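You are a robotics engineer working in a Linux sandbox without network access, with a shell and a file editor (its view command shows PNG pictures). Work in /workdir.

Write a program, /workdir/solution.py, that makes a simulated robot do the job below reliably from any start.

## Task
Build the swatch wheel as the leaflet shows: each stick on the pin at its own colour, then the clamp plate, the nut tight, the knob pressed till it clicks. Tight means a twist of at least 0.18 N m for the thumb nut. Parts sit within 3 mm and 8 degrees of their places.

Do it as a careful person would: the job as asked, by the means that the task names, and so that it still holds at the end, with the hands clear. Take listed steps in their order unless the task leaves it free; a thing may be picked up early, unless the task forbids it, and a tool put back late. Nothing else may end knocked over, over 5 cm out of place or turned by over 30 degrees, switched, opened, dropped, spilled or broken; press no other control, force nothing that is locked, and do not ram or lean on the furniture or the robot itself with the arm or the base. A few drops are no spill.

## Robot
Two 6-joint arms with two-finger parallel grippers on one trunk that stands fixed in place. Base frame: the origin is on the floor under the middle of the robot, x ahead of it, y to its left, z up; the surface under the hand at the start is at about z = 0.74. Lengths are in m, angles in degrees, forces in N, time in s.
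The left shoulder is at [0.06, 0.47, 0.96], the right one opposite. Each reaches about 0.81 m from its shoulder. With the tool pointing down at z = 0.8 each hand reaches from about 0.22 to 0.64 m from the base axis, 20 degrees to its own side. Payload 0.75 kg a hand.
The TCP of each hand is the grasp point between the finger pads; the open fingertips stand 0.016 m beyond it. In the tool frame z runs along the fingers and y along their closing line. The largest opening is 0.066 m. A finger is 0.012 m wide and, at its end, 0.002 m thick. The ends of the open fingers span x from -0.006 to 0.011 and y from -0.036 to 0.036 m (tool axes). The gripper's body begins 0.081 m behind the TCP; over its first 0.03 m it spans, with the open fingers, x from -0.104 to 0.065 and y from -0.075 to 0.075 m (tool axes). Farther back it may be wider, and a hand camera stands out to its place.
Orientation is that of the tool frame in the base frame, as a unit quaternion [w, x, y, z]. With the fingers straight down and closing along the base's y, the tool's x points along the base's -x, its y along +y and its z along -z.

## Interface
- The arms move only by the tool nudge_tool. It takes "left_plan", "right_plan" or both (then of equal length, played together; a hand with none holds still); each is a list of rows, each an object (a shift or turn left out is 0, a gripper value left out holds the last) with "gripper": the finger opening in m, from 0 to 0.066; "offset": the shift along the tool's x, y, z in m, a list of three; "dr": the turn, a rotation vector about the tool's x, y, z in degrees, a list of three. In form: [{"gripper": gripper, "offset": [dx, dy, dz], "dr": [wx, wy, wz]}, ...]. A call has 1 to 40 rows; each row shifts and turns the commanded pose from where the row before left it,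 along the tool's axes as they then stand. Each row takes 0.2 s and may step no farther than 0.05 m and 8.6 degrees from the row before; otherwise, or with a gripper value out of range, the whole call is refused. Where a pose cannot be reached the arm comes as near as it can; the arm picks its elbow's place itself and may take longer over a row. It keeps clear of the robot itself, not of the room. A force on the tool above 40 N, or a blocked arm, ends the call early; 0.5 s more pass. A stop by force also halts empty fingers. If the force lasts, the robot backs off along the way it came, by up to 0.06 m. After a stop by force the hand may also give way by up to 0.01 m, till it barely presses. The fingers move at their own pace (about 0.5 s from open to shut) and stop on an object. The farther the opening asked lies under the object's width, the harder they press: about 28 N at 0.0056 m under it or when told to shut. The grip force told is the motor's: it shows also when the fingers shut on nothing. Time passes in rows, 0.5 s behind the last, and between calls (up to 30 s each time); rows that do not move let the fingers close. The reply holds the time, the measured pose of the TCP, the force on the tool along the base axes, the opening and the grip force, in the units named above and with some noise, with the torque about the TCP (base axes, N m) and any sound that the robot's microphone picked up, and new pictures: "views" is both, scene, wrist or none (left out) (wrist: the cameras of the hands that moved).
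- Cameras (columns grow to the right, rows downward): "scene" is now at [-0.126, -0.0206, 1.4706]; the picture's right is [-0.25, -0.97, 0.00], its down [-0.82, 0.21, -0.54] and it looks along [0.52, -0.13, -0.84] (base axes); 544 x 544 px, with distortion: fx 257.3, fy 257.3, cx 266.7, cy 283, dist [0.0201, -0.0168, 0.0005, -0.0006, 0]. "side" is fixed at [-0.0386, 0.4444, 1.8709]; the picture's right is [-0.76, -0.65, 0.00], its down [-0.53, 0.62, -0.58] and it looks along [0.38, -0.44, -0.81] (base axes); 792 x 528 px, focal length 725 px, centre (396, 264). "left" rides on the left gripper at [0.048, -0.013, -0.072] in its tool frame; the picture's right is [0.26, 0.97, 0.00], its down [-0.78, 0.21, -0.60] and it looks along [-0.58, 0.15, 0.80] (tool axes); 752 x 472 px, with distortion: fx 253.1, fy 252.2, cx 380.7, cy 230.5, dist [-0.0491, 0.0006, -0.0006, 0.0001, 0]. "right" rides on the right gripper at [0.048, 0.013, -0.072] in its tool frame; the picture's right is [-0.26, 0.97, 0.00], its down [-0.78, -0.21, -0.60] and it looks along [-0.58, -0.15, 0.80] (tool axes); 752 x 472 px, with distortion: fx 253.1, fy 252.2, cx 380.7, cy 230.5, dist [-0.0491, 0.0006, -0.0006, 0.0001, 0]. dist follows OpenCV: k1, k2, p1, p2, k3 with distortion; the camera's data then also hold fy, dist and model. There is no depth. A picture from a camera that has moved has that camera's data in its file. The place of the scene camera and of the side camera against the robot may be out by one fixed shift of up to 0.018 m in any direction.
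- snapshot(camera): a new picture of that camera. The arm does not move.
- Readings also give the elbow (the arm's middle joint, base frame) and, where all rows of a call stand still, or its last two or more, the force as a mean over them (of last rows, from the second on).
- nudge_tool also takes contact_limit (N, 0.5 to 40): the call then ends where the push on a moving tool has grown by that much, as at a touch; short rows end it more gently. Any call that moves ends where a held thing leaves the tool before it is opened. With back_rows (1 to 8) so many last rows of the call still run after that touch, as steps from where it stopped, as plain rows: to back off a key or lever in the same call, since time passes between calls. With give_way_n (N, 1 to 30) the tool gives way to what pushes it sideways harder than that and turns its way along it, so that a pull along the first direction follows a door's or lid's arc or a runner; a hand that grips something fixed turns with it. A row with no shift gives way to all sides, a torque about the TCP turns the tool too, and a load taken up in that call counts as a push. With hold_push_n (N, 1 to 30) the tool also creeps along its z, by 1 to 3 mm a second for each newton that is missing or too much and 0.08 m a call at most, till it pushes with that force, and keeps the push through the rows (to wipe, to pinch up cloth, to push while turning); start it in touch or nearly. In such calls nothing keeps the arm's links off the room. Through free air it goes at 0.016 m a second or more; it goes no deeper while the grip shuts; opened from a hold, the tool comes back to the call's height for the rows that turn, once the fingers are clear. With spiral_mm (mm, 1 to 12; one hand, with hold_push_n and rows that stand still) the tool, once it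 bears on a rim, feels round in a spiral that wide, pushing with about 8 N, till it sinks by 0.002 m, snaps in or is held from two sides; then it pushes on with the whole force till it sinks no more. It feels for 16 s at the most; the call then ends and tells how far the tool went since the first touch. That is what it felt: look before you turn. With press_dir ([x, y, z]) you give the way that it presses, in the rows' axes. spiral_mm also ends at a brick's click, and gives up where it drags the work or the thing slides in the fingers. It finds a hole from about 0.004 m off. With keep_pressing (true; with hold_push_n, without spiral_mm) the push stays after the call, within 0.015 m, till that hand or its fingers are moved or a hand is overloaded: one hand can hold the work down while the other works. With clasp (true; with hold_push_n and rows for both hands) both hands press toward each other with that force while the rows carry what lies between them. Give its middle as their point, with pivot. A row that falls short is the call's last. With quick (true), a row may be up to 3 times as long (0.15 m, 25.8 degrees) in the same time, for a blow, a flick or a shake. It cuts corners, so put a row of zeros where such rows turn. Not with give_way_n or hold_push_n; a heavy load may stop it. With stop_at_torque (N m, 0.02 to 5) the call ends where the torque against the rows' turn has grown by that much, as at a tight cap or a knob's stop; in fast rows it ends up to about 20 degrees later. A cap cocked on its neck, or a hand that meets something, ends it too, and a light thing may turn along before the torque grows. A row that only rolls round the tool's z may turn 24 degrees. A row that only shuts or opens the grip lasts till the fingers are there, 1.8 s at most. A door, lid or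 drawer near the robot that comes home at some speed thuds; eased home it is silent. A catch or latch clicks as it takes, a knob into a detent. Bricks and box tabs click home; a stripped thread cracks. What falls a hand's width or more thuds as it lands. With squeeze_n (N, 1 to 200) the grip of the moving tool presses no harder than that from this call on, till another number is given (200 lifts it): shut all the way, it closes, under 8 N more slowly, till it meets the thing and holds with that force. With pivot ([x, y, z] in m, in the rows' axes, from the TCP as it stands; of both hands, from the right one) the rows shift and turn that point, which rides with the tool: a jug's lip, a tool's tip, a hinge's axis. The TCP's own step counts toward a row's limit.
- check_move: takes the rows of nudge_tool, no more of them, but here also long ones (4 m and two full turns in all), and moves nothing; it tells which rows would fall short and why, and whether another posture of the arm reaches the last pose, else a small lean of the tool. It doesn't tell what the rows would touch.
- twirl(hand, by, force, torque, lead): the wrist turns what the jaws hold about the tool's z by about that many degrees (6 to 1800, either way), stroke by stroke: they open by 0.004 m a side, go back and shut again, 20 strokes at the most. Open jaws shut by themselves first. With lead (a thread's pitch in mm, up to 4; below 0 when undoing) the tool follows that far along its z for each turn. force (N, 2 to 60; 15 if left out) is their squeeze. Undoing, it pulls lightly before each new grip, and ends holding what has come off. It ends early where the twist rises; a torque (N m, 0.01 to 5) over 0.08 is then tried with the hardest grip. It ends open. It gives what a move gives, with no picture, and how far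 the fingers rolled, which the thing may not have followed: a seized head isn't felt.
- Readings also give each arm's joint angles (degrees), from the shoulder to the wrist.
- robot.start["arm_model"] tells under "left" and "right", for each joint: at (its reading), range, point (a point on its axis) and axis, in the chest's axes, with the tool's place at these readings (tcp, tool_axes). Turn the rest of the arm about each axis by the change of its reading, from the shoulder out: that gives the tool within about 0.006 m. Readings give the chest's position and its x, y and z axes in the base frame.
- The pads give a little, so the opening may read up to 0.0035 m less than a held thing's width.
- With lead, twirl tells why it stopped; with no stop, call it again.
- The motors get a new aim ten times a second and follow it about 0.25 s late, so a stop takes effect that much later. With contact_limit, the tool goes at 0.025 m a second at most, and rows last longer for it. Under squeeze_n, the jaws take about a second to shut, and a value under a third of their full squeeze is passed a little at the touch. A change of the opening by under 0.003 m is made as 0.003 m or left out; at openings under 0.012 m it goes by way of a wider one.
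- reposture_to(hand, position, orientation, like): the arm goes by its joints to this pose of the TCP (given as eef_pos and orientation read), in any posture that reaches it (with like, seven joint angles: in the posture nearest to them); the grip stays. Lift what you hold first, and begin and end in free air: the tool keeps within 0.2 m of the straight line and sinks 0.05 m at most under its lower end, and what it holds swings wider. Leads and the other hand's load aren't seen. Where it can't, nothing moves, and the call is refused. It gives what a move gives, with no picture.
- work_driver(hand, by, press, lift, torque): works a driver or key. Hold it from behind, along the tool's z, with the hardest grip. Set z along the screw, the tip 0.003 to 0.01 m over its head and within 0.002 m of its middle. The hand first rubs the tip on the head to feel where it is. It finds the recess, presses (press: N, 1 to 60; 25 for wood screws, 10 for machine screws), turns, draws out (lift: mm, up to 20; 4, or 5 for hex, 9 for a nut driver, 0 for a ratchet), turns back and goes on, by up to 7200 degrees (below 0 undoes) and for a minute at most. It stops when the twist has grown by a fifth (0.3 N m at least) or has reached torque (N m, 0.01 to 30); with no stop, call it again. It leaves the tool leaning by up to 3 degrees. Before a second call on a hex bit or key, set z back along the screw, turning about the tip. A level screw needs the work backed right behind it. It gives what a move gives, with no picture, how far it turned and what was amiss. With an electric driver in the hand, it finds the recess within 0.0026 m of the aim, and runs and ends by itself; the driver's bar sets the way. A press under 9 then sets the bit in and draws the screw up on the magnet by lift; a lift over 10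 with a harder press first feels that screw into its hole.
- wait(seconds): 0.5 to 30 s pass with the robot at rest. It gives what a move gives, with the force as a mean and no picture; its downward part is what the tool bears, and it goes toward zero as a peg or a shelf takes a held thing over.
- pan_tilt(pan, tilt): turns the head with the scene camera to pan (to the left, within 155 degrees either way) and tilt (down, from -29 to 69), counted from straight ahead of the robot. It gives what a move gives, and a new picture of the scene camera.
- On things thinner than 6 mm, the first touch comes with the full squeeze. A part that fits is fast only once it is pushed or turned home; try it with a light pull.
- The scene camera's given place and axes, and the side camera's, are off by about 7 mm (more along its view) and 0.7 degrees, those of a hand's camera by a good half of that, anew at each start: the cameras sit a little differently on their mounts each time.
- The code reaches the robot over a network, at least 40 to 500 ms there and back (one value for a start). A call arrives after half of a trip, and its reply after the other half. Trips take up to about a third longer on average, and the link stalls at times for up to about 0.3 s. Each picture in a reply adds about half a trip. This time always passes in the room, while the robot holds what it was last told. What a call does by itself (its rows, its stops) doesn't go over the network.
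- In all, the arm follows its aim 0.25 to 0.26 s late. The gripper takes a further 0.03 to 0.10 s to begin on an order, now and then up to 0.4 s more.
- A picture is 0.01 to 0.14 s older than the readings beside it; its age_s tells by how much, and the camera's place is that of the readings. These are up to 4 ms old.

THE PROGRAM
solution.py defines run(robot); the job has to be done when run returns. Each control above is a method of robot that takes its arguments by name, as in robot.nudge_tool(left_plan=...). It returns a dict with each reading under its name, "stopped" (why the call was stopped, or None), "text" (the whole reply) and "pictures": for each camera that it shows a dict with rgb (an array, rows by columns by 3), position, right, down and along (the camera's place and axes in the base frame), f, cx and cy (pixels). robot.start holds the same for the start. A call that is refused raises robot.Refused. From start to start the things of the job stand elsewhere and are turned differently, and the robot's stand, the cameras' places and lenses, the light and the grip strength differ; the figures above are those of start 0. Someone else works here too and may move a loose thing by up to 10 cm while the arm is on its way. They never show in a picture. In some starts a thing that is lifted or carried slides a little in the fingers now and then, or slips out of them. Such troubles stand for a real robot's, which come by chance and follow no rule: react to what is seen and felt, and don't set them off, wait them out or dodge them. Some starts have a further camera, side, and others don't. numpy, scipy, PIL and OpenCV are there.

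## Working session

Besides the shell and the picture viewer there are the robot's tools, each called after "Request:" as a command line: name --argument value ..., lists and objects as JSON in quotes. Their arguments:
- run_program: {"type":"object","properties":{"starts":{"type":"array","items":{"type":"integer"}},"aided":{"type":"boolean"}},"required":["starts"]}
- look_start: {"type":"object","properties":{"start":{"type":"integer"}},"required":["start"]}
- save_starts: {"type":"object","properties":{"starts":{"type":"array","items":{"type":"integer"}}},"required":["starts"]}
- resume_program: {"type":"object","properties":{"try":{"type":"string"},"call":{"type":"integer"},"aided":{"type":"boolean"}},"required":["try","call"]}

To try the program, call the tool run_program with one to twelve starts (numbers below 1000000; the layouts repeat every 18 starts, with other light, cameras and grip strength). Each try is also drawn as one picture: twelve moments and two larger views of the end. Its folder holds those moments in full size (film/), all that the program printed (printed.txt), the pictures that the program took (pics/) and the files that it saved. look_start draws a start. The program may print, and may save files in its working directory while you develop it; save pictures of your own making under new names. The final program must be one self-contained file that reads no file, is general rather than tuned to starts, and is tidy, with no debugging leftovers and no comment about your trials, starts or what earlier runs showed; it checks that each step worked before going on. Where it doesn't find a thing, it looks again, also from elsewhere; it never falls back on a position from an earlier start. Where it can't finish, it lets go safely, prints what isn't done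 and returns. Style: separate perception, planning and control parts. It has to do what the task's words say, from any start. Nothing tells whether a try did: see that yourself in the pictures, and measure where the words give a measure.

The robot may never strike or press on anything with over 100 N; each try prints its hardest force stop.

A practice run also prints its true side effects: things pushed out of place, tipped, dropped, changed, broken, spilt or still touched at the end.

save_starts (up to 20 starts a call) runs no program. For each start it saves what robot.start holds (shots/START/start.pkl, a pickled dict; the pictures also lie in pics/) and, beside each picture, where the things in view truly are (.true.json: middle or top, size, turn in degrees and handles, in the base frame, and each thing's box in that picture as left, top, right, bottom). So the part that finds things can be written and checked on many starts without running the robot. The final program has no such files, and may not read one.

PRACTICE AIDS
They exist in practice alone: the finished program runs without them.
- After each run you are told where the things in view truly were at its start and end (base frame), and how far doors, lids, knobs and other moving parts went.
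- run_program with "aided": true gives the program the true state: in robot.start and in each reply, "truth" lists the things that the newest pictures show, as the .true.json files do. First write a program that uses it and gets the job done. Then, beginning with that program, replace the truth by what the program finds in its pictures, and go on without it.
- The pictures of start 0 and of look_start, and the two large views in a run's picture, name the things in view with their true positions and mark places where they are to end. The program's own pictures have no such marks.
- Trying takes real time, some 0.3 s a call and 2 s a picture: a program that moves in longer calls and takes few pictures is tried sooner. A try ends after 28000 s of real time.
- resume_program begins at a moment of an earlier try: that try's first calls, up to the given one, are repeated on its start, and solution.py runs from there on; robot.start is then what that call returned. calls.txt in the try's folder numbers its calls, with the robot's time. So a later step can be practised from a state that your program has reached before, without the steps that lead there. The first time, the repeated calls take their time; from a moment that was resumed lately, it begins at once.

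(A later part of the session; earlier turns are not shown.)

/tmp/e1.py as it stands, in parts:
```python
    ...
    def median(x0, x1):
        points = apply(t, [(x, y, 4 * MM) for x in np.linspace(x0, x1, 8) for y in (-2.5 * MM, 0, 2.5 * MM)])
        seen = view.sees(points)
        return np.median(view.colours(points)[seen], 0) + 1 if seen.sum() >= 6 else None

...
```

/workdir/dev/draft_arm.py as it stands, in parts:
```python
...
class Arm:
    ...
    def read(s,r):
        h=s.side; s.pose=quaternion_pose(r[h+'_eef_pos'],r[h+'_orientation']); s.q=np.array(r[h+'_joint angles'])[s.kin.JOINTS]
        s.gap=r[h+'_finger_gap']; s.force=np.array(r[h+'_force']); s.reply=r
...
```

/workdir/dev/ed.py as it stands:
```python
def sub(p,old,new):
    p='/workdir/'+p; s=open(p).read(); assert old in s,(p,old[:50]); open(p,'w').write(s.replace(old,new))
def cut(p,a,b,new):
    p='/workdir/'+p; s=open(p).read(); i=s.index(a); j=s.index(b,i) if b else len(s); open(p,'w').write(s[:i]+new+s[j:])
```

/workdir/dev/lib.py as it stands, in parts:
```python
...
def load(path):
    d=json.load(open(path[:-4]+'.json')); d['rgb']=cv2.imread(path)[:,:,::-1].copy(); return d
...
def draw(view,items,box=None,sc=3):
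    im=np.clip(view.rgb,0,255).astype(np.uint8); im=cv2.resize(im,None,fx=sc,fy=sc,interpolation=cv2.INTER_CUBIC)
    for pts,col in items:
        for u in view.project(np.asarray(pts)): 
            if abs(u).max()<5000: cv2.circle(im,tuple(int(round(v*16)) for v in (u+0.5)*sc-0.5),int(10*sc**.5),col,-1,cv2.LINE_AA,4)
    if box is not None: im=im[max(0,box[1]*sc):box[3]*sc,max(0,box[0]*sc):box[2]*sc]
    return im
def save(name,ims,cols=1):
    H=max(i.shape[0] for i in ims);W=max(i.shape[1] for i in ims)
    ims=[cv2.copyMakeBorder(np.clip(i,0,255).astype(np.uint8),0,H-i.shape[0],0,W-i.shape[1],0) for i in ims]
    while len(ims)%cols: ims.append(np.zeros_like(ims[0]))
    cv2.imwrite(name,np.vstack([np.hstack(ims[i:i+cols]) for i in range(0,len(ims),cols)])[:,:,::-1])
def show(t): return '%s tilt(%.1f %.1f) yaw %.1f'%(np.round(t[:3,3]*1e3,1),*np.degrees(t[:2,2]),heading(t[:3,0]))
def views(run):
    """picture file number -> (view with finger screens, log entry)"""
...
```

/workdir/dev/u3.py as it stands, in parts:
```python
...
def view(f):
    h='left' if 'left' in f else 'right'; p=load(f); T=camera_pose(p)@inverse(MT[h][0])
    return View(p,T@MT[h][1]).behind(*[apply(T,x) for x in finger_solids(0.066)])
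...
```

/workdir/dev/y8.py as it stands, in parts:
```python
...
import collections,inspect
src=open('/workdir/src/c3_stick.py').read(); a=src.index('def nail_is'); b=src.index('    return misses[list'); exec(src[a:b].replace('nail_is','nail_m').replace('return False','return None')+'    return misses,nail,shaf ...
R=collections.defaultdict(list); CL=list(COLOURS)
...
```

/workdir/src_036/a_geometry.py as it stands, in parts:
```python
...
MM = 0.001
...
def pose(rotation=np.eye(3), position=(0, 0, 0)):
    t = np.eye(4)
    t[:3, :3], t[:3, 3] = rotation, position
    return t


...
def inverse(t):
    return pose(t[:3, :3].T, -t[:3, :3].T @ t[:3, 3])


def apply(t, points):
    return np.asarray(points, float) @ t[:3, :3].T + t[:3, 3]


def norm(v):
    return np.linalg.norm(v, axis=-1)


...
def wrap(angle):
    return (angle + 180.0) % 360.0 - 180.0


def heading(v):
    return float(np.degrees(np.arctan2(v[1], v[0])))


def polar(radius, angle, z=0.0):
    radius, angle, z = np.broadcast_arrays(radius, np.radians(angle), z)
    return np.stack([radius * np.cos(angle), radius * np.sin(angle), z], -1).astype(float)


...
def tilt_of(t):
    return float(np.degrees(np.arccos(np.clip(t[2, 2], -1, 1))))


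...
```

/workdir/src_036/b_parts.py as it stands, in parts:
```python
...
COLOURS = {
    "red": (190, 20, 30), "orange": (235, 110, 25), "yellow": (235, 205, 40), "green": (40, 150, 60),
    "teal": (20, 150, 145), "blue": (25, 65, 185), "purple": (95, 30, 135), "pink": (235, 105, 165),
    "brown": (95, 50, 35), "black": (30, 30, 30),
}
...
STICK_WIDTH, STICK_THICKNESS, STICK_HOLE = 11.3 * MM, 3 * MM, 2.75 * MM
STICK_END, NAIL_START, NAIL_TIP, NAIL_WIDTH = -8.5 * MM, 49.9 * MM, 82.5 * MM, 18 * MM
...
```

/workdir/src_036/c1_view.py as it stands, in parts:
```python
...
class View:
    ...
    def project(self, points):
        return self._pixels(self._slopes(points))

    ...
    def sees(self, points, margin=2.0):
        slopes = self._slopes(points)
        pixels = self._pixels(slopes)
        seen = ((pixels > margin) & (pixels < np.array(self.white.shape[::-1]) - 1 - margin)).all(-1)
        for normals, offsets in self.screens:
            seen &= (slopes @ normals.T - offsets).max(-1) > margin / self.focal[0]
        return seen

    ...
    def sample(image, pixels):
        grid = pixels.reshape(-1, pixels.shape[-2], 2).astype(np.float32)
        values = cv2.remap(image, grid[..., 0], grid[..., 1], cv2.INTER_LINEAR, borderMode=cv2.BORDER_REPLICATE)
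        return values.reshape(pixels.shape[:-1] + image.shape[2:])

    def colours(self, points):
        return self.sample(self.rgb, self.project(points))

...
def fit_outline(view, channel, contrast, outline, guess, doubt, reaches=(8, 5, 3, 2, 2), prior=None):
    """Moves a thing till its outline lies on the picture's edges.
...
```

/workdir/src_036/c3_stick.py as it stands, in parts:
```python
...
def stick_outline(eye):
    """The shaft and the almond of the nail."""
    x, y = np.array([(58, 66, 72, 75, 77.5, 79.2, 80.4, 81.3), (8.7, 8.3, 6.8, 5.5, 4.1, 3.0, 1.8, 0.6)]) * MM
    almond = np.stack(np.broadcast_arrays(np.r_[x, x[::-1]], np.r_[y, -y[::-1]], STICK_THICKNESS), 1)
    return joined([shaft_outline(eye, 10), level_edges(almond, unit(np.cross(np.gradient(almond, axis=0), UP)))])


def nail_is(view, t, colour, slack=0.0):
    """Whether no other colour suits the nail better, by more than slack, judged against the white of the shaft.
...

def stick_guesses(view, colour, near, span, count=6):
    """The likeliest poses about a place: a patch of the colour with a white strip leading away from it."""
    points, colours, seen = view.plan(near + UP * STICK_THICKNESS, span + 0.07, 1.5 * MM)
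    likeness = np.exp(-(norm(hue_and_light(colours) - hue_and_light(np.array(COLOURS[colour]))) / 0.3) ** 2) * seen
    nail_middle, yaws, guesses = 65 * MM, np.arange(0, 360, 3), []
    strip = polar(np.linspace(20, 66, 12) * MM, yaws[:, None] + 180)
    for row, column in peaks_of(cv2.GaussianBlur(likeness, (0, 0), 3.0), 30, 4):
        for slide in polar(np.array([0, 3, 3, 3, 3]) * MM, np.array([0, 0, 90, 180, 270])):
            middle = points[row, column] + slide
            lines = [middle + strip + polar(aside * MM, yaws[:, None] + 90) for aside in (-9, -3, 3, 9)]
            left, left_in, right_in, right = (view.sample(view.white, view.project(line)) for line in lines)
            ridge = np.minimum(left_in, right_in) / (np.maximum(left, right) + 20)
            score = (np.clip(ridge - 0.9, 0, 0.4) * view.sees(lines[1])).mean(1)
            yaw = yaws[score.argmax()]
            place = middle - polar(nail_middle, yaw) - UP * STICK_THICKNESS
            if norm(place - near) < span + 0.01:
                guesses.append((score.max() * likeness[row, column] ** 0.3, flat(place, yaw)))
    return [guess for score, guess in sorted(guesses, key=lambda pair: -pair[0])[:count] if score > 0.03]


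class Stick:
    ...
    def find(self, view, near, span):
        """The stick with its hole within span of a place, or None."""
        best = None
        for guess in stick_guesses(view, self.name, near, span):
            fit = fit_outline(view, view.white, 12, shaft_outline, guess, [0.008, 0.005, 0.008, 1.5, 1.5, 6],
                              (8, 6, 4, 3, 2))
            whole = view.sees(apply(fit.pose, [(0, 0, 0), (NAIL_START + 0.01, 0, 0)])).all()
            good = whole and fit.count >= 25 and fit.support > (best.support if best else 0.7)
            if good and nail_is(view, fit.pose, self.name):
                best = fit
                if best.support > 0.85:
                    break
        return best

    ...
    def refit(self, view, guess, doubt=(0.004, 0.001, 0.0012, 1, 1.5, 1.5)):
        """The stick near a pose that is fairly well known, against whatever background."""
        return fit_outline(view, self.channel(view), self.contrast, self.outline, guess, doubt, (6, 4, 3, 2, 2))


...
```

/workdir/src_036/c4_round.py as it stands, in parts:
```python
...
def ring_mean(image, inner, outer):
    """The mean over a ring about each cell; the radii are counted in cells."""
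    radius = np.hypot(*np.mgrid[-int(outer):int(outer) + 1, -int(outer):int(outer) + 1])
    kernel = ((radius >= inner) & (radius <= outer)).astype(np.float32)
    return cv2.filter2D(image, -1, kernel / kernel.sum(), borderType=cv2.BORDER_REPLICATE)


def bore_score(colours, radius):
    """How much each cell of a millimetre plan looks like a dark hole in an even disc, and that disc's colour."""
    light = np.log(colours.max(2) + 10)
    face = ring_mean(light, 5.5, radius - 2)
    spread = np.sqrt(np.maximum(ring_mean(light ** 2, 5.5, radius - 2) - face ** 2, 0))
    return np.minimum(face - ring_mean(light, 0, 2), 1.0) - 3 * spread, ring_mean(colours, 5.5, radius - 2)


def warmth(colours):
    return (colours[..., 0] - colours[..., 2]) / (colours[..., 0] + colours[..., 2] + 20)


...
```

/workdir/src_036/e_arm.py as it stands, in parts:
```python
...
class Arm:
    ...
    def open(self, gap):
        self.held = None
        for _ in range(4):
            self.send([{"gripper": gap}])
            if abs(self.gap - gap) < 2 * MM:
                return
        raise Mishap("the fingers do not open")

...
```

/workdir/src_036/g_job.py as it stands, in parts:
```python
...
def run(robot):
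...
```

```bash
cd /workdir && for s in 135 137; do echo == $s; grep -n "find brown\|find gem\|Trying" runs/036_start$s/printed.txt | cut -c1-150; done; n=$(grep -n "fit_stick teal" runs/036_start132/printed.txt | head -1 | cut -d: -f1); sed -n "$n,+75p" runs/036_start132/printed.txt | cut -c1-140
python3 - <<'E'
exec(open('dev/lib.py').read())
ims=[]
for s,ns in ((135,(363,580)),(137,(365,))):
  V=views('runs/036_start%d'%s)
  N={e['n']:k for k,(f,e) in V.src.items()}
  for n in ns:
    v=V[N[n]]; ims.append(draw(v,[],sc=1))
    print(n,[(t['name'],t['centre'],t['yaw'],t['tilt']) for t in v.e['r'].get('truth',[]) if 'stick' in t['name'] or 'gem' in t['name']])
save('v/a.png',ims,2)
E
```

```text
== 135
18:    find brown [ 485. -240.  750.] -> [ 492.7 -290.2  755.3] tilt(-0.1 0.1) yaw -0.5 s0.84 n64
24:    find gem knob [ 485. -400.  750.] -> [ 553.3 -487.5  739.9] tilt(0.7 -0.2) yaw 4.9 s0.93 n63
536:Trying again: the brown stick is not where it was
544:    find brown [ 492.7 -290.2  746. ] -> [ 530.4 -397.4  755.3] tilt(-0.7 -0.7) yaw 179.1 s0.89 n68
549:    find brown [ 530.4 -397.4  755.3] -> [ 532.  -396.1  755.8] tilt(0.8 0.2) yaw 179.5 s0.96 n73
860:Trying again: the gem knob is not where it was
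868:    find gem knob [ 553.3 -487.5  746. ] -> [ 551.5 -488.3  741.1] tilt(-0.3 0.2) yaw 3.0 s0.75 n66
872:    find gem knob [ 551.5 -488.3  741.1] -> [ 550.8 -488.6  740.6] tilt(0.1 0.0) yaw 3.0 s0.72 n62
== 137
20:    find brown [ 485. -240.  750.] -> [ 493.9 -295.4  757.3] tilt(-0.1 0.1) yaw -1.1 s0.83 n63
533:Trying again: the brown stick is not where it was
541:    find brown [ 493.9 -295.4  746. ] -> [ 534.3 -395.1  758.2] tilt(0.3 0.7) yaw -179.2 s0.91 n69
547:    find brown [ 534.3 -395.1  758.2] -> [ 532.8 -392.7  757.7] tilt(1.5 0.2) yaw -178.0 s0.96 n73
919:    find gem knob [ 600. -400.  750.] -> [ 612.1 -499.4  742.9] tilt(0.1 -0.2) yaw 36.2 s0.89 n66
924:    find gem knob [ 612.1 -499.4  742.9] -> [ 610.  -499.3  743. ] tilt(0.4 0.2) yaw -7.9 s0.87 n76
# fit_stick teal
# take right teal
  [204 286] l 4 [351.7  21.2 872.6] e [-0.1 -2.8 -0.8  0.2  0.2 -0.4] q [60 42 63 -8 77 84] F [0.5, -0.3, -5.4] g 66.1 0 tw -0.00
  [205 288] l repost [352.4 458.7 900.7] e None q [  4  -3 127  -5  56   4] F [8.5, -1.8, -2.2] g 66.1 0 tw -0.03
  [206 291] r repost [ 453.1 -397.   877.2] e None q [  8  18 102   3  62 173] F [-9.0, -1.2, 0.6] g 66.1 0 tw 0.10
  [207 294] r 9 [ 504.4 -388.2  803.5] e [ 0.2 -0.4  0.3  0.3 -0.4  0.4] q [  9  34  92   3  57 173] F [3.6, -0.1, 3.2] g 66.1 0 tw 0.11
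  [208] picture
    find teal [ 529.4 -385.   747.3] -> [ 534.9 -378.6  758.8] tilt(0.4 -0.1) yaw 178.4 s0.92 n70
  [209 296] r 5 [ 475.5 -394.1  878.2] e [-0.  -2.1  0.  -0.2  0.2  0.8] q [  9  21  97   3  64 173] F [8.0, 0.8, -2.9] g 66.1 0 tw 0.03
  [210 301] r repost [ 508.3 -377.2  876.8] e None q [  10   28   86    3   69 -170] F [-6.8, -1.7, 0.6] g 66.1 0 tw -0.04
  [211 303] r 8 [ 509.1 -377.1  814.3] e [ 0.1 -0.3  0.1  0.1 -0.1  0.2] q [  10   34   90    3   59 -170] F [2.6, -0.8, 3.4] g 66.1 0 tw 0.
  [212] picture
    find teal [ 534.9 -378.6  758.8] -> [ 534.1 -378.3  758.6] tilt(-0.1 -0.1) yaw 178.4 s0.96 n73
  [213 306] r 7 [ 507.3 -376.4  791.1] e [ 0.  -0.2 -0.1  0.1  0.1 -0.3] q [  10   36   91    3   56 -170] F [3.0, -0.2, 3.7] g 39.1 0 tw -0
  [214 307] r 5 [ 505.9 -377.   775.1] e [ 0.1 -0.3  0.1  0.1 -0.5 -0.3] q [  10   38   91    4   55 -170] F [-1.2, -0.4, 3.3] g 27.0 0 tw -
  [215 308] r 2 [ 506.  -377.   771.4] e [ 0.  -0.5  0.1  0.2 -0.5 -0.4] q [  10   38   91    3   54 -170] F [-2.4, -0.9, 3.0] g 27.0 0 tw -
  [216 309] r 1 [ 507.2 -376.1  771.1] e [ 0.  -0.4 -0.   0.   0.1  0.1] q [  10   38   91    4   54 -171] F [-1.2, -0.2, 4.7] g 9.9 32 tw -
  [217 311] r 5 [ 508.1 -376.2  802.7] e [-0.  -2.4 -0.6 -0.   0.1  0.1] q [  10   35   90    3   58 -170] F [-1.4, -0.6, -5.0] g 9.9 32 tw 
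  [218] picture
    held_pose teal False -> [27.5  0.3 11.9] tilt(-0.5 -0.2) yaw -179.5
  [219 313] r 4 [ 508.8 -376.8  877. ] e [ 0.  -2.5 -0.5 -0.2 -0.1  0.3] q [  10   28   86    3   68 -170] F [-0.8, -0.7, -4.6] g 9.9 32 tw 
  [220 317] r repost [361.6 -13.6 874.6] e None q [56 46 53  2 83 61] F [-7.7, -11.1, 0.6] g 9.9 32 tw 0.01
  [221] picture
    held_pose teal False -> [28.2  0.6  8.6] tilt(-5.7 -0.7) yaw 179.8
    find_wheel True -> [301.8  -4.6 784.2] tilt(0.2 -0.1) yaw 135.0 s0.92 n119
# thread right
  [222 320] r 9 [360.3 -14.7 808.8] e [ 0.1 -0.4  0.   0.1 -0.1  0.2] q [57 49 62 -2 71 64] F [1.9, 3.2, 3.2] g 9.9 32 tw 0.04
  [223] picture
    held_pose teal False -> [28.1  0.7  8.4] tilt(-6.1 -0.8) yaw -179.8
    find_wheel True -> [303.   -5.2 783.6] tilt(0.2 0.4) yaw 134.2 s0.98 n139
    offset right -> [-1.   0.6  6.6]
  [224 322] r 7 [360.9 -16.5 806.7] e [ 0.1 -0.2 -0.5  0.3  0.1  0.1] q [57 49 62 -3 71 64] F [2.0, 3.3, 3.7] g 9.9 32 tw 0.03
  [225 324] r 7 [360.3 -15.1 806.3] e [ 0.  -0.4 -0.1  0.1 -0.1 -0. ] q [57 49 62 -3 71 64] F [0.8, 1.0, 2.9] g 9.9 32 tw -0.00
  [226 326] r 7 [361.1 -16.3 807.2] e [ 0.2 -0.  -0.7  0.1  0.3  0.3] q [57 49 62 -3 70 64] F [1.9, 2.4, 3.5] g 9.9 32 tw 0.06
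  [227 328] r 7 [361.3 -15.7 806.1] e [ 0.1 -0.1 -0.7  0.2  0.5  0.2] q [57 49 62 -3 70 64] F [2.5, 2.8, 3.0] g 9.9 32 tw 0.01
  [228 329] r 2 [360.9 -15.6 805.1] e [ 0.1  0.1 -0.9  0.1  0.6  0.2] q [57 49 62 -3 70 64] F [1.4, 0.6, 4.6] g 9.9 32 tw 0.07
  [229 330] r 2 [360.6 -15.3 803. ] e [ 0.  -0.1 -0.7  0.2  0.5  0.1] q [57 49 62 -3 70 64] F [1.4, 2.6, 3.3] g 9.9 32 tw 0.00
  [230 331] r 2 [360.6 -15.2 801.1] e [ 0.  -0.1 -0.6  0.2  0.5  0.1] q [57 49 62 -3 70 64] F [1.7, 2.8, 3.5] g 9.9 32 tw 0.05
  [231 332] r 2 [360.6 -15.3 799.7] e [ 0.  -0.1 -0.7  0.2  0.4  0.1] q [57 50 62 -3 70 64] F [2.8, 1.8, 4.3] g 9.9 32 tw 0.01
  [232 333] r 2 [360.8 -15.  799.7] e [ 0.1  0.1 -0.6  0.1  0.3  0.2] q [57 50 62 -3 69 64] F [1.7, 2.5, 5.6] g 9.9 32 tw 0.06
  [233] picture
    held_pose teal True -> [28.1  0.6  8.4] tilt(-6.0 -0.9) yaw -179.7
    find_wheel True -> [303.4  -5.  783.4] tilt(0.1 0.2) yaw 134.1 s0.96 n132
    offset right -> [-0.7  0.5 -2.7]
  [234 335] r 3 [360.6 -14.6 809.2] e [ 0.  -3.2 -0.   0.1 -0.4 -0.4] q [57 49 61 -3 71 64] F [-1.2, -1.5, -4.5] g 9.9 32 tw 0.02
  [235 337] r 7 [363.2 -15.6 806.4] e [ 0.2 -0.2 -0.2  0.1 -0.   0.3] q [57 50 61 -3 71 64] F [-2.8, -6.2, 6.1] g 9.9 32 tw 0.05
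  [236 339] r 7 [362.7 -15.2 806.4] e [ 0.2 -0.3 -0.   0.2 -0.2  0.1] q [57 50 61 -3 71 64] F [0.1, -1.3, 4.6] g 9.9 32 tw 0.08
  [237 341] r 7 [363.3 -15.8 806.3] e [ 0.2 -0.3 -0.   0.3 -0.2  0.1] q [57 50 61 -3 71 64] F [3.4, 3.7, 5.5] g 9.9 32 tw 0.06
  [238 343] r 7 [362.6 -15.6 805.2] e [ 0.2 -0.1 -0.5  0.3  0.4  0.1] q [57 49 61 -3 71 64] F [-3.4, -7.7, 3.6] g 9.9 32 tw 0.06
  [239 345] r 7 [360.9 -15.4 804.2] e [ 0.1 -0.4 -0.2  0.2 -0.  -0.1] q [57 50 61 -3 71 64] F [2.4, 2.4, 3.0] g 9.9 32 tw 0.03
  [240 346] r 2 [359.8 -15.1 801.8] e [-0.  -0.5 -0.1  0.2 -0.2 -0.1] q [57 50 61 -3 71 64] F [-1.4, -2.5, 3.4] g 9.9 32 tw 0.05
  [241 347] r 2 [360.  -14.7 801.2] e [-0.  -0.3 -0.1  0.2 -0.1 -0.2] q [57 50 61 -3 71 65] F [1.8, 2.5, 3.1] g 9.9 32 tw -0.01
  [242 348] r 2 [360.2 -14.9 799.1] e [ 0.  -0.4 -0.1  0.2 -0.1 -0.2] q [57 50 61 -3 71 65] F [3.0, 2.8, 3.3] g 9.9 32 tw 0.05
  [243 349] r 2 [360.4 -14.5 799.1] e [ 0.  -0.1 -0.2  0.1 -0.  -0.1] q [57 50 61 -3 70 64] F [1.7, 2.7, 5.7] g 9.9 32 tw 0.01
  [244] picture
    held_pose teal True -> [28.   0.4  7.4] tilt(-8.3 -1.1) yaw -179.9
    find_wheel True -> [303.5  -5.1 783.7] tilt(0.1 0.0) yaw 134.2 s0.85 n114
    offset right -> [-1.3  1.  -2.4]
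  [245 351] r 3 [360.4 -13.1 810.3] e [ 0.  -2.5 -0.9 -0.   0.7 -0.4] q [57 49 61 -3 71 64] F [5.6, 8.8, -4.2] g 9.9 32 tw 0.03
  [246 353] r 7 [360.4 -15.6 804.4] e [ 0.1 -0.3 -0.3  0.1  0.   0.2] q [58 49 62 -5 70 66] F [2.3, 2.4, 3.3] g 9.9 32 tw 0.05
  [247 355] r 7 [360.6 -15.3 804.3] e [ 0.  -0.4 -0.3  0.1  0.  -0. ] q [58 49 62 -5 70 66] F [-0.3, -0.4, 2.8] g 9.9 32 tw 0.04
  [248 357] r 7 [361.9 -15.6 805.6] e [ 0.1 -0.2 -0.4  0.1  0.2  0.1] q [58 49 63 -5 70 66] F [3.8, 4.5, 6.4] g 9.9 32 tw 0.04
  [249 358] r 2 [362.  -15.5 805.4] e [ 0.1  0.  -0.5  0.1  0.2  0.1] q [58 49 63 -5 69 66] F [3.1, 3.8, 6.4] g 9.9 32 tw 0.05
  [250 359] r 2 [362.2 -15.1 805.2] e [ 0.2  0.1 -0.4  0.   0.1  0.2] q [58 49 63 -5 69 66] F [0.8, 0.6, 6.5] g 9.9 32 tw 0.09
  [251 360] r 2 [362.3 -14.7 805.4] e [ 0.1  0.3 -0.2  0.1 -0.2  0.1] q [58 49 63 -5 69 66] F [-0.8, -0.6, 7.6] g 9.9 32 tw 0.05
  [252 362] r 2 [362.4 -14.7 803.9] e [ 0.1  0.3 -0.2  0.1 -0.2  0.1] q [58 49 63 -5 69 66] F [-0.6, -2.4, 9.1] g 9.9 32 tw 0.10
  [253 362] r 2 [362.7 -14.2 803.6] e [ 0.1  0.5 -0.3  0.2  0.   0. ] q [58 49 63 -5 69 66] F [1.2, 0.7, 9.7] g 9.9 32 tw 0.03
  [254] picture
    held_pose teal True -> [27.7  0.5  5.7] tilt(-12.3 -1.1) yaw -180.0
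    find_wheel True -> [304.   -5.4 782.9] tilt(-0.0 0.2) yaw 133.9 s0.93 n132
    offset right -> [1.1 1.7 3.3]
  [255 364] r 3 [361.4 -14.8 810.1] e [ 0.  -2.8 -0.9  0.1  0.2 -0.1] q [58 48 63 -5 70 66] F [0.1, -1.5, -5.4] g 9.9 32 tw -0.04
  [256 367] r 8 [360.  -14.8 805.5] e [ 0.1 -0.4 -0.5  0.1  0.3  0. ] q [60 48 65 -9 68 69] F [2.8, 3.8, 2.0] g 9.9 32 tw 0.04
  [257 369] r 7 [360.6 -14.3 807.5] e [ 0.  -0.3 -0.4  0.2  0.2 -0.2] q [60 48 64 -9 68 70] F [1.7, 2.4, 2.5] g 9.9 32 tw 0.02
  [258 370] r 2 [360.4 -14.2 806.3] e [ 0.1 -0.3 -0.3  0.   0.  -0.1] q [60 48 64 -9 68 70] F [1.3, 2.4, 2.9] g 9.9 32 tw 0.01
  [259 371] r 2 [360.3 -14.2 804.5] e [ 0.1 -0.3 -0.3  0.   0.  -0.1] q [60 48 65 -9 67 70] F [1.8, 2.3, 4.2] g 9.9 32 tw 0.03
363 [('swatch stick', [0.247, -0.011, 0.786], -173.0, 0), ('swatch stick', [0.255, 0.03, 0.786], 152.0, 0), ('swatch stick', [0.285, 0.059, 0.786], 115.0, 0), ('swatch stick', [0.328, 0.065, 0.786], 81.0, 0), ('swatch stick', [0.366, 0.045, 0.786], 43.0, 0), ('swatch stick', [0.384, 0.006, 0.786], 8.0, 0), ('swatch stick', [0.376, -0.036, 0.786], -29.0, 0), ('swatch stick', [0.345, -0.067, 0.786], -64.0, 0), ('swatch stick', [0.496, -0.395, 0.759], 180.0, 0), ('swatch stick', [0.502, 0.182, 0.759], 173.0, 0), ('gem knob', [0.553, -0.487, 0.752], -131.0, 0)]
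580 [('swatch stick', [0.245, -0.005, 0.786], 179.0, 0), ('swatch stick', [0.258, 0.035, 0.786], 144.0, 0), ('swatch stick', [0.293, 0.06, 0.786], 107.0, 0), ('swatch stick', [0.336, 0.059, 0.786], 73.0, 0), ('swatch stick', [0.371, 0.035, 0.786], 35.0, 0), ('swatch stick', [0.383, -0.007, 0.786], 0.0, 0), ('swatch stick', [0.37, -0.047, 0.786], -37.0, 0), ('swatch stick', [0.334, -0.072, 0.786], -72.0, 0), ('swatch stick', [0.292, -0.072, 0.786], -109.0, 0), ('swatch stick', [0.257, -0.046, 0.786], -144.0, 0), ('gem knob', [0.553, -0.487, 0.752], -131.0, 0)]
365 [('swatch stick', [0.383, -0.027, 0.786], 0.0, 0), ('swatch stick', [0.371, -0.068, 0.786], -35.0, 0), ('swatch stick', [0.336, -0.093, 0.786], -72.0, 0), ('swatch stick', [0.293, -0.094, 0.786], -107.0, 0), ('swatch stick', [0.257, -0.069, 0.786], -143.0, 0), ('swatch stick', [0.244, -0.028, 0.786], -179.0, 0), ('swatch stick', [0.258, 0.012, 0.786], 144.0, 0), ('swatch stick', [0.291, 0.038, 0.786], 109.0, 0), ('swatch stick', [0.495, -0.395, 0.759], 180.0, 0), ('swatch stick', [0.508, 0.164, 0.759], 170.0, 0), ('gem knob', [0.611, -0.5, 0.752], -144.0, 0)]
```

View /workdir/v/a.png

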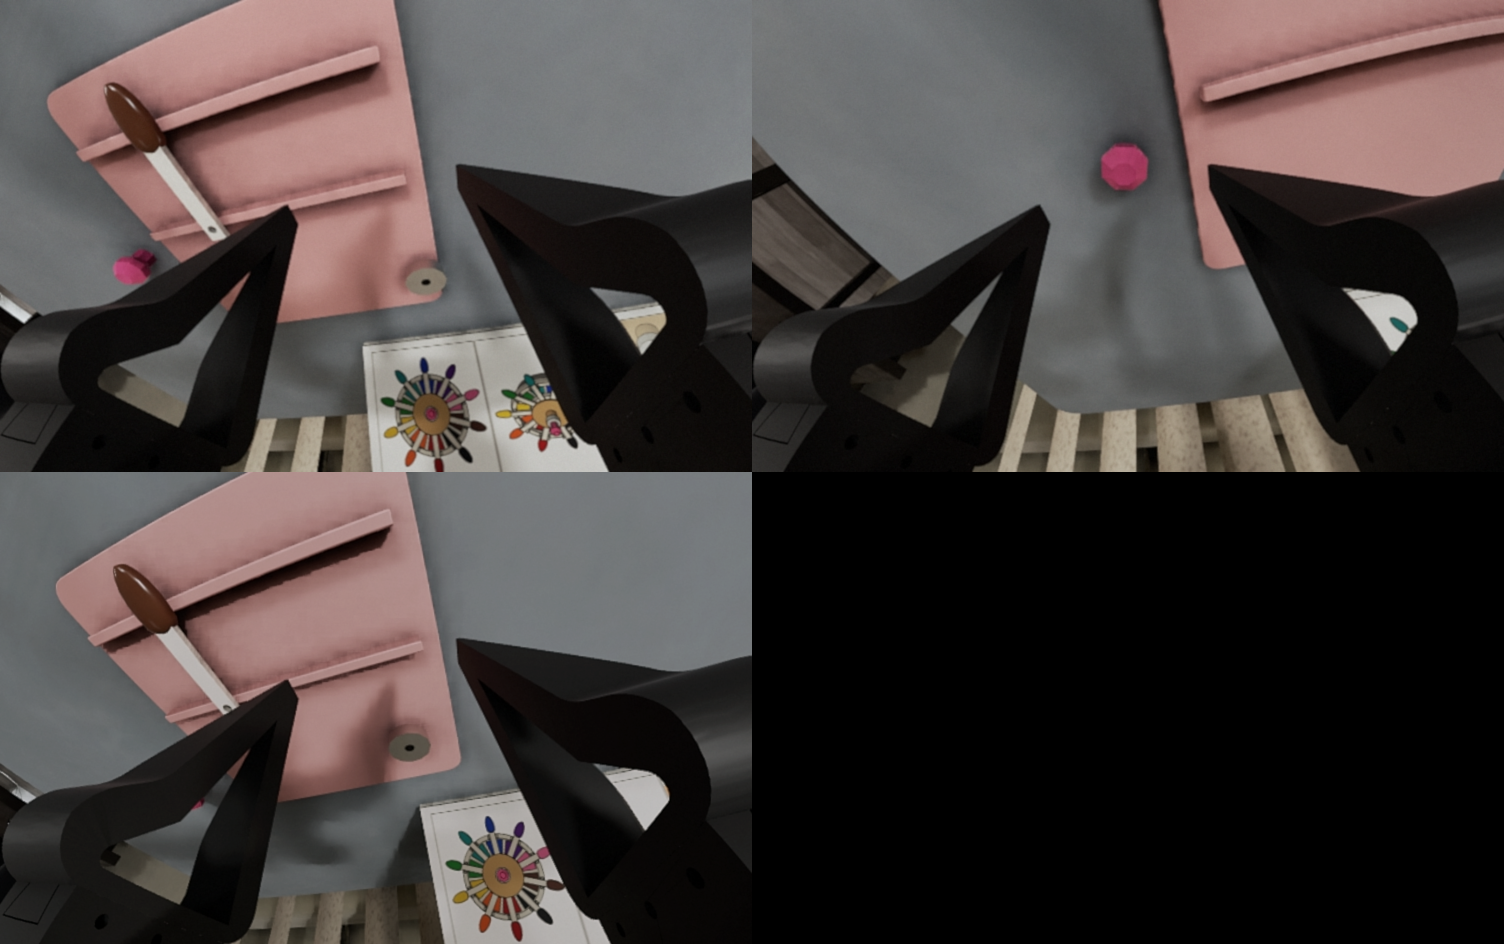

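```bash
cd /workdir && python3 - <<'E'
exec(open('dev/lib.py').read())
ims=[]
V=views('runs/036_start132'); L=pickle.load(open('runs/036_start132/log.pkl','rb'))
N={e['n']:k for k,(f,e) in V.src.items()}
for n in (218,221,223,233,244,254):
    v=V[N[n]]; e=v.e; t=e['pose']@L[n]['hold']
    c=apply(t,[0.037,0,0.003])
    tr=min([x for x in e['r']['truth'] if 'stick' in x['name']],key=lambda x:norm(np.array(x['centre'])-c))
    print(n,(c*1e3).round(1),'%.1f'%tilt_of(t),tr['centre'],tr['tilt'],tr.get('foot_top_z'))
    h0=e['pose']@L[218]['hold']
    st=Stick('teal'); f0=st.refit(v,h0); f1=st.refit(v,t)
    print('    ',show(inverse(e['pose'])@f0.pose),'%.2f %.1f'%(f0.support,f0.merit),'|',show(inverse(e['pose'])@f1.pose),'%.2f %.1f'%(f1.support,f1.merit))
    if n in(218,221,233,254): ims.append(draw(v,[(apply(t,stick_outline(apply(inverse(t),v.eye))[0]),(255,0,0)),(apply(h0,stick_outline(apply(inverse(h0),v.eye))[0]),(0,255,0))],box=(260,60,480,420),sc=2))
save('v/a.png',ims,4)
E
```

```text
218 [ 498.7 -375.4  793.4] 0.9 [0.496, -0.378, 0.791] 0 [0.788, 0.794]
     [27.7  0.6 10.9] tilt(-1.1 -0.2) yaw -179.3 0.87 21.9 | [27.7  0.6 10.9] tilt(-1.1 -0.2) yaw -179.3 0.87 21.9
221 [370.6 -14.4 865.3] 5.1 [0.367, -0.01, 0.86] 3 [0.855, 0.866]
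     [27.4  0.  12. ] tilt(-3.0 -0.5) yaw 179.1 0.57 14.4 | [28.2  0.7  8.6] tilt(-5.7 -1.0) yaw 179.9 0.75 18.6
223 [370.1 -15.9 800.3] 0.5 [0.367, -0.01, 0.797] 2 [0.792, 0.801]
     [27.   0.2 12.2] tilt(-3.4 -0.3) yaw 179.3 0.61 12.0 | [28.2  0.7  8.1] tilt(-6.3 -1.0) yaw -179.7 0.78 16.7
233 [370.6 -16.4 791.4] 0.5 [0.367, -0.01, 0.788] 2 [0.783, 0.793]
     [26.9 -0.1 12.7] tilt(-2.9 -0.4) yaw 179.0 0.67 12.7 | [28.1  0.6  8.4] tilt(-5.9 -1.0) yaw -179.7 0.73 15.5
244 [370.2 -16.  790.2] 2.5 [0.366, -0.01, 0.786] 1 [0.782, 0.79]
     [26.4 -0.3 11.9] tilt(0.1 -0.2) yaw -179.7 0.54 1.9 | [28.1  0.5  7.3] tilt(-8.3 -1.1) yaw -179.9 0.65 13.6
254 [373.2 -15.6 794.3] 3.8 [0.369, -0.009, 0.791] 3 [0.786, 0.796]
     [27.5 -0.5 11.7] tilt(-0.9 -0.1) yaw 179.9 0.29 -9.5 | [27.9  0.6  5.1] tilt(-12.5 -1.2) yaw -179.9 0.76 14.5
```

View /workdir/v/a.png

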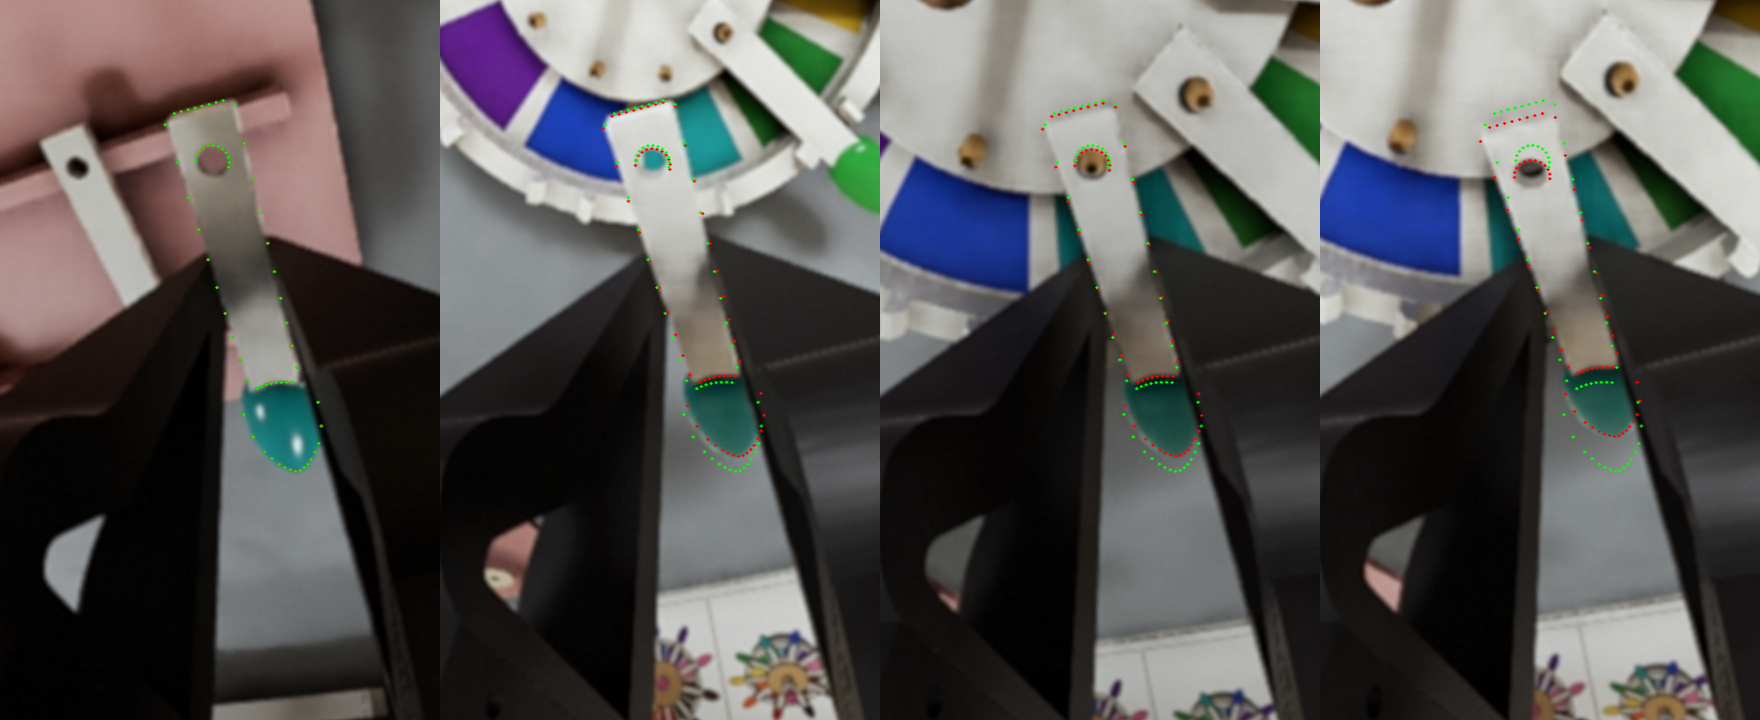

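```bash
cd /workdir && cat > dev/z3.py <<'E'
exec(open('dev/lib.py').read())
import re
from multiprocessing import Pool
def work(run):
    out=[]
    V=views(run); N={e['n']:k for k,(f,e) in V.src.items()}
    n=None; jobs={}
    for l in open(run+'/printed.txt'):
        m=re.match(r'  \[(\d+)\] picture',l)
        if m: n=int(m[1])
        m=re.match(r'    find (\w+) \[([^\]]*)\]',l)
        if m and m[1] in COLOURS:
            near=np.array(m[2].split(),float)*MM
            if abs(near[0]-.485)<1e-6:
                for c in COLOURS: jobs[n,c]=(near,0.15)
            else: jobs[n,m[1]]=(near,0.03)
    for (n,c),(near,span) in jobs.items():
        v=V[N[n]]; st=Stick(c); T=[x for x in v.e['r']['truth'] if 'stick' in x['name']]
        for guess in stick_guesses(v,c,near,span):
            fit = fit_outline(v, v.white, 12, shaft_outline, guess, [0.008, 0.005, 0.008, 1.5, 1.5, 6],(8, 6, 4, 3, 2))
            whole = v.sees(apply(fit.pose, [(0, 0, 0), (NAIL_START + 0.01, 0, 0)])).all()
            if whole and fit.count>=25 and fit.support>0.7 and nail_is(v,fit.pose,c):
                cen=apply(fit.pose,[0.037,0,0.003])
                true=any(norm((np.array(x['centre'])-cen)[:2])<0.016 and abs(wrap(x['yaw']-heading(fit.pose[:3,0])))<12 for x in T)
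                f=st.refit(v,fit.pose)
                hole=np.median(v.sample(v.white,v.project(apply(fit.pose,polar(1*MM,np.arange(0,360,45),2.5*MM)))))/np.median(v.sample(v.white,v.project(apply(fit.pose,polar(4.4*MM,np.arange(0,360,45),3*MM)))))
                out.append((run[5:],n,c,span,true,fit.support,f.support,hole))
                if fit.support>0.85: break
    return out
if __name__=='__main__':
    runs=[r for p in sys.argv[1:] for r in sorted(glob.glob('runs/%s*'%p))]
    R=sum(Pool(2).map(work,runs),[]); pickle.dump(R,open('v/z3.pkl','wb'))
    for span in(0.15,0.03):
        A=np.array([r[5:] for r in R if r[3]==span and r[4]]); print(span,len(A)); print(np.percentile(A,[0,1,5,25,50,75,95,99,100],axis=0).T.round(2))
    for r in R:
        if not r[4]: print(r[:4],np.round(r[5:],2))
E
time OMP_NUM_THREADS=1 python3 dev/z3.py 028 034 036
```

```text
multiprocessing.pool.RemoteTraceback: 
"""
Traceback (most recent call last):
  File "/workdir/dev/z3.py", line 18, in work
    v=V[N[n]]; st=Stick(c); T=[x for x in v.e['r']['truth'] if 'stick' in x['name']]
        ~^^^
KeyError: 12
"""

The above exception was the direct cause of the following exception:

Traceback (most recent call last):
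  File "/workdir/dev/z3.py", line 32, in <module>
    R=sum(Pool(2).map(work,runs),[]); pickle.dump(R,open('v/z3.pkl','wb'))
          ~~~~~~~~~~~^^^^^^^^^^^
KeyError: 12

real	1m27.242s
user	2m46.195s
sys	0m1.265s
```

```bash
cd /workdir && grep -h "find gem knob" runs/02[6-9]*/printed.txt runs/03[46]*/printed.txt | python3 -c "
import sys,re,numpy as np
a=[];b=[]
for l in sys.stdin:
    s=float(re.search(r' s([\d.]+) n',l)[1]); (a if '750.]' in l.split('->')[0] else b).append(s)
print(sorted(a)); print(sorted(b))"; grep -H "Trying again: the gem" runs/02[6-9]*/printed.txt runs/03[46]*/printed.txt; grep -n "likeness" src_02*/c4* | grep -i "0\.[0-9]" | cut -c1-120
```

```text
[0.72, 0.72, 0.74, 0.74, 0.76, 0.77, 0.78, 0.78, 0.78, 0.79, 0.8, 0.8, 0.8, 0.81, 0.81, 0.81, 0.81, 0.82, 0.82, 0.82, 0.83, 0.83, 0.83, 0.83, 0.84, 0.84, 0.85, 0.85, 0.85, 0.85, 0.85, 0.85, 0.85, 0.85, 0.85, 0.85, 0.86, 0.86, 0.86, 0.86, 0.86, 0.86, 0.87, 0.87, 0.87, 0.88, 0.88, 0.88, 0.88, 0.89, 0.89, 0.89, 0.89, 0.89, 0.9, 0.9, 0.9, 0.91, 0.91, 0.91, 0.91, 0.92, 0.92, 0.93, 0.93, 0.99, 1.0]
[0.72, 0.75, 0.78, 0.78, 0.8, 0.8, 0.8, 0.8, 0.81, 0.81, 0.82, 0.83, 0.83, 0.83, 0.84, 0.84, 0.84, 0.84, 0.84, 0.84, 0.85, 0.85, 0.85, 0.85, 0.86, 0.86, 0.86, 0.86, 0.86, 0.86, 0.86, 0.86, 0.86, 0.86, 0.87, 0.87, 0.87, 0.87, 0.88, 0.88, 0.88, 0.88, 0.88, 0.88, 0.88, 0.89, 0.89, 0.89, 0.89, 0.9, 0.9, 0.9, 0.9, 0.9, 0.9, 0.91, 0.91, 0.91, 0.91, 0.91, 0.92, 0.92, 0.92, 0.92, 0.92, 0.93, 0.93, 0.93, 0.94, 0.94, 0.95, 0.95, 0.96]
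runs/034_start129/printed.txt:Trying again: the gem knob is not where it was
runs/036_start135/printed.txt:Trying again: the gem knob is not where it was
src_021/c4_round.py:35:    opening, likeness, play = 0.05, 0.6, 1
src_021/c4_round.py:118:    likeness, play = 0.72, 7
src_023/c4_round.py:35:    opening, likeness, play = 0.05, 0.6, 1
src_023/c4_round.py:118:    likeness, play = 0.72, 7
src_026/c4_round.py:35:    opening, likeness, play = 0.05, 0.6, 1
src_026/c4_round.py:117:    likeness, play = 0.72, 7
src_027/c4_round.py:35:    opening, likeness, play = 0.05, 0.6, 1
src_027/c4_round.py:117:    likeness, play = 0.72, 7
src_028/c4_round.py:35:    opening, likeness, play = 0.05, 0.6, 1
src_028/c4_round.py:117:    likeness, play = 0.72, 7
src_029/c4_round.py:35:    opening, likeness, play = 0.05, 0.6, 1
src_029/c4_round.py:117:    likeness, play = 0.72, 7
```

```bash
cd /workdir && sed -i 's/        v=V\[N\[n\]\]; st=Stick(c)/        if n not in N: continue\n        v=V[N[n]]; st=Stick(c)/' dev/z3.py && time OMP_NUM_THREADS=1 python3 dev/z3.py 028 034 036
```

```text
0.15 352
[[0.71 0.71 0.77 0.84 0.89 0.91 0.96 1.   1.  ]
 [0.53 0.53 0.61 0.67 0.72 0.75 0.8  0.84 0.88]
 [0.04 0.05 0.12 0.22 0.28 0.37 0.57 0.71 1.05]]
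0.03 271
[[0.83 0.83 0.87 0.92 0.96 0.97 1.   1.   1.  ]
 [0.66 0.68 0.73 0.86 0.89 0.94 0.97 1.   1.  ]
 [0.   0.   0.   0.01 0.01 0.03 0.06 0.16 0.3 ]]
('034_start120', 19, 'brown', 0.15) [0.84 0.58 1.02]
('034_start122', 18, 'pink', 0.15) [0.89 0.66 0.32]
('034_start123', 20, 'brown', 0.15) [0.84 0.58 1.  ]
('034_start124', 19, 'brown', 0.15) [0.82 0.53 1.01]
('034_start124', 29, 'brown', 0.15) [0.78 0.46 1.  ]
('034_start124', 29, 'brown', 0.15) [0.78 0.46 1.  ]
('034_start124', 29, 'brown', 0.15) [0.78 0.46 1.  ]
('034_start124', 29, 'brown', 0.15) [0.78 0.47 1.  ]
('034_start124', 29, 'brown', 0.15) [0.78 0.47 1.  ]
('034_start129', 19, 'orange', 0.15) [0.89 0.67 0.15]
('034_start129', 29, 'brown', 0.15) [0.82 0.54 0.99]
('034_start129', 29, 'brown', 0.15) [0.82 0.54 0.99]
('034_start129', 29, 'brown', 0.15) [0.82 0.54 0.99]
('034_start129', 29, 'brown', 0.15) [0.82 0.54 0.99]
('034_start90', 21, 'brown', 0.15) [0.83 0.58 1.01]
('034_start96', 19, 'brown', 0.15) [0.8  0.52 0.99]
('034_start96', 19, 'brown', 0.15) [0.8  0.52 0.99]
('034_start96', 19, 'brown', 0.15) [0.8  0.52 0.99]
('034_start96', 19, 'brown', 0.15) [0.8  0.52 0.99]
('034_start97', 20, 'brown', 0.15) [0.82 0.62 1.01]
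('034_start97', 20, 'brown', 0.15) [0.82 0.62 1.01]
('034_start97', 20, 'brown', 0.15) [0.82 0.62 1.01]
('034_start97', 20, 'brown', 0.15) [0.82 0.62 1.01]
('036_start126', 21, 'brown', 0.15) [0.84 0.62 1.  ]
('036_start126', 21, 'brown', 0.15) [0.84 0.62 1.  ]
('036_start130', 19, 'brown', 0.15) [0.84 0.56 1.  ]
('036_start130', 19, 'brown', 0.15) [0.84 0.56 1.  ]
('036_start130', 19, 'brown', 0.15) [0.84 0.56 1.  ]
('036_start130', 19, 'brown', 0.15) [0.84 0.56 1.  ]
('036_start130', 27, 'brown', 0.15) [0.84 0.56 1.01]
('036_start131', 14, 'teal', 0.15) [0.92 0.7  0.36]
('036_start132', 19, 'brown', 0.15) [0.82 0.62 1.  ]
('036_start132', 19, 'brown', 0.15) [0.82 0.62 1.  ]
('036_start133', 20, 'brown', 0.15) [0.82 0.56 1.  ]
('036_start133', 20, 'brown', 0.15) [0.82 0.56 1.  ]
('036_start133', 20, 'brown', 0.15) [0.82 0.56 1.  ]
('036_start133', 20, 'brown', 0.15) [0.82 0.62 1.  ]
('036_start133', 20, 'brown', 0.15) [0.82 0.62 1.  ]
('036_start135', 12, 'brown', 0.15) [0.84 0.53 1.01]
('036_start136', 21, 'brown', 0.15) [0.84 0.56 1.  ]
('036_start136', 21, 'brown', 0.15) [0.83 0.56 1.  ]
('036_start136', 21, 'brown', 0.15) [0.83 0.56 1.  ]
('036_start136', 21, 'brown', 0.15) [0.83 0.56 1.  ]
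('036_start136', 21, 'brown', 0.15) [0.83 0.56 1.  ]
('036_start137', 14, 'brown', 0.15) [0.83 0.55 1.  ]
('036_start137', 14, 'brown', 0.15) [0.83 0.55 1.  ]
('036_start137', 14, 'brown', 0.15) [0.83 0.55 1.  ]
('036_start137', 14, 'brown', 0.15) [0.83 0.55 1.  ]
('036_start137', 20, 'brown', 0.15) [0.84 0.7  1.02]
('036_start139', 19, 'brown', 0.15) [0.82 0.53 0.99]
('036_start139', 19, 'brown', 0.15) [0.82 0.53 0.99]
('036_start139', 19, 'brown', 0.15) [0.82 0.55 0.99]
('036_start139', 19, 'brown', 0.15) [0.82 0.53 0.99]
('036_start139', 19, 'brown', 0.15) [0.82 0.53 0.99]
('036_start139', 19, 'brown', 0.15) [0.82 0.53 0.99]
('036_start140', 18, 'pink', 0.15) [0.89 0.64 0.36]
real	1m47.989s
user	3m17.097s
sys	0m1.564s
```

```bash
cd /workdir && cat dev/ed.py && python3 - <<'E'
exec(open('dev/ed.py').read())
sub('src/c3_stick.py','''def stick_guesses(view''','''def has_hole(view, t):
    """A shaft's outline also fits end for end, but the dark hole does not."""
    hole, about = (np.median(view.sample(view.white, view.project(apply(t, polar(radius, np.arange(0, 360, 45), z)))))
                   for radius, z in ((MM, 2.5 * MM), (4.4 * MM, STICK_THICKNESS)))
    return hole < 0.9 * about


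def stick_guesses(view''')
sub('src/c3_stick.py','if good and nail_is(view','if good and has_hole(view, fit.pose) and nail_is(view')

cut('src/c4_round.py','def bore_score','def warmth','''def bore_score(colours, radius):
    """How much each cell of a millimetre plan looks like a dark hole in an even disc, and that disc's colour."""
    light = np.log(colours.max(2) + 10)
    face = ring_mean(light, 5.5, radius - 2)
    spread = np.sqrt(np.maximum(ring_mean(light ** 2, 5.5, radius - 2) - face ** 2, 0))
    return np.minimum(face - ring_mean(light, 0, 2), 1.0) - 3 * spread, ring_mean(colours, 5.5, radius - 2)


''')
E
sed -n 1,30p src/c4_round.py
```

```text
def sub(p,old,new):
    p='/workdir/'+p; s=open(p).read(); assert old in s,(p,old[:50]); open(p,'w').write(s.replace(old,new))
def cut(p,a,b,new):
    p='/workdir/'+p; s=open(p).read(); i=s.index(a); j=s.index(b,i) if b else len(s); open(p,'w').write(s[:i]+new+s[j:])


# ---- The plate, the nut and the knob -------------------------------------------------

def ring_mean(image, inner, outer):
    """The mean over a ring about each cell; the radii are counted in cells."""
    radius = np.hypot(*np.mgrid[-int(outer):int(outer) + 1, -int(outer):int(outer) + 1])
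    kernel = ((radius >= inner) & (radius <= outer)).astype(np.float32)
    return cv2.filter2D(image, -1, kernel / kernel.sum(), borderType=cv2.BORDER_REPLICATE)


def bore_score(colours, radius):
    """How much each cell of a millimetre plan looks like a dark hole in an even disc, and that disc's colour."""
    light = np.log(colours.max(2) + 10)
    face = ring_mean(light, 5.5, radius - 2)
    spread = np.sqrt(np.maximum(ring_mean(light ** 2, 5.5, radius - 2) - face ** 2, 0))
    return np.minimum(face - ring_mean(light, 0, 2), 1.0) - 3 * spread, ring_mean(colours, 5.5, radius - 2)


def warmth(colours):
    return (colours[..., 0] - colours[..., 2]) / (colours[..., 0] + colours[..., 2] + 20)


def is_magenta(colours):
    red, green, blue = np.moveaxis(colours, -1, 0)
    return (red > 1.9 * green + 10) & (blue > 1.25 * green) & (red > 1.25 * blue)


class RoundPart:
    """What the three have in common. Each is sought in the level plane at its height sighted, and
```

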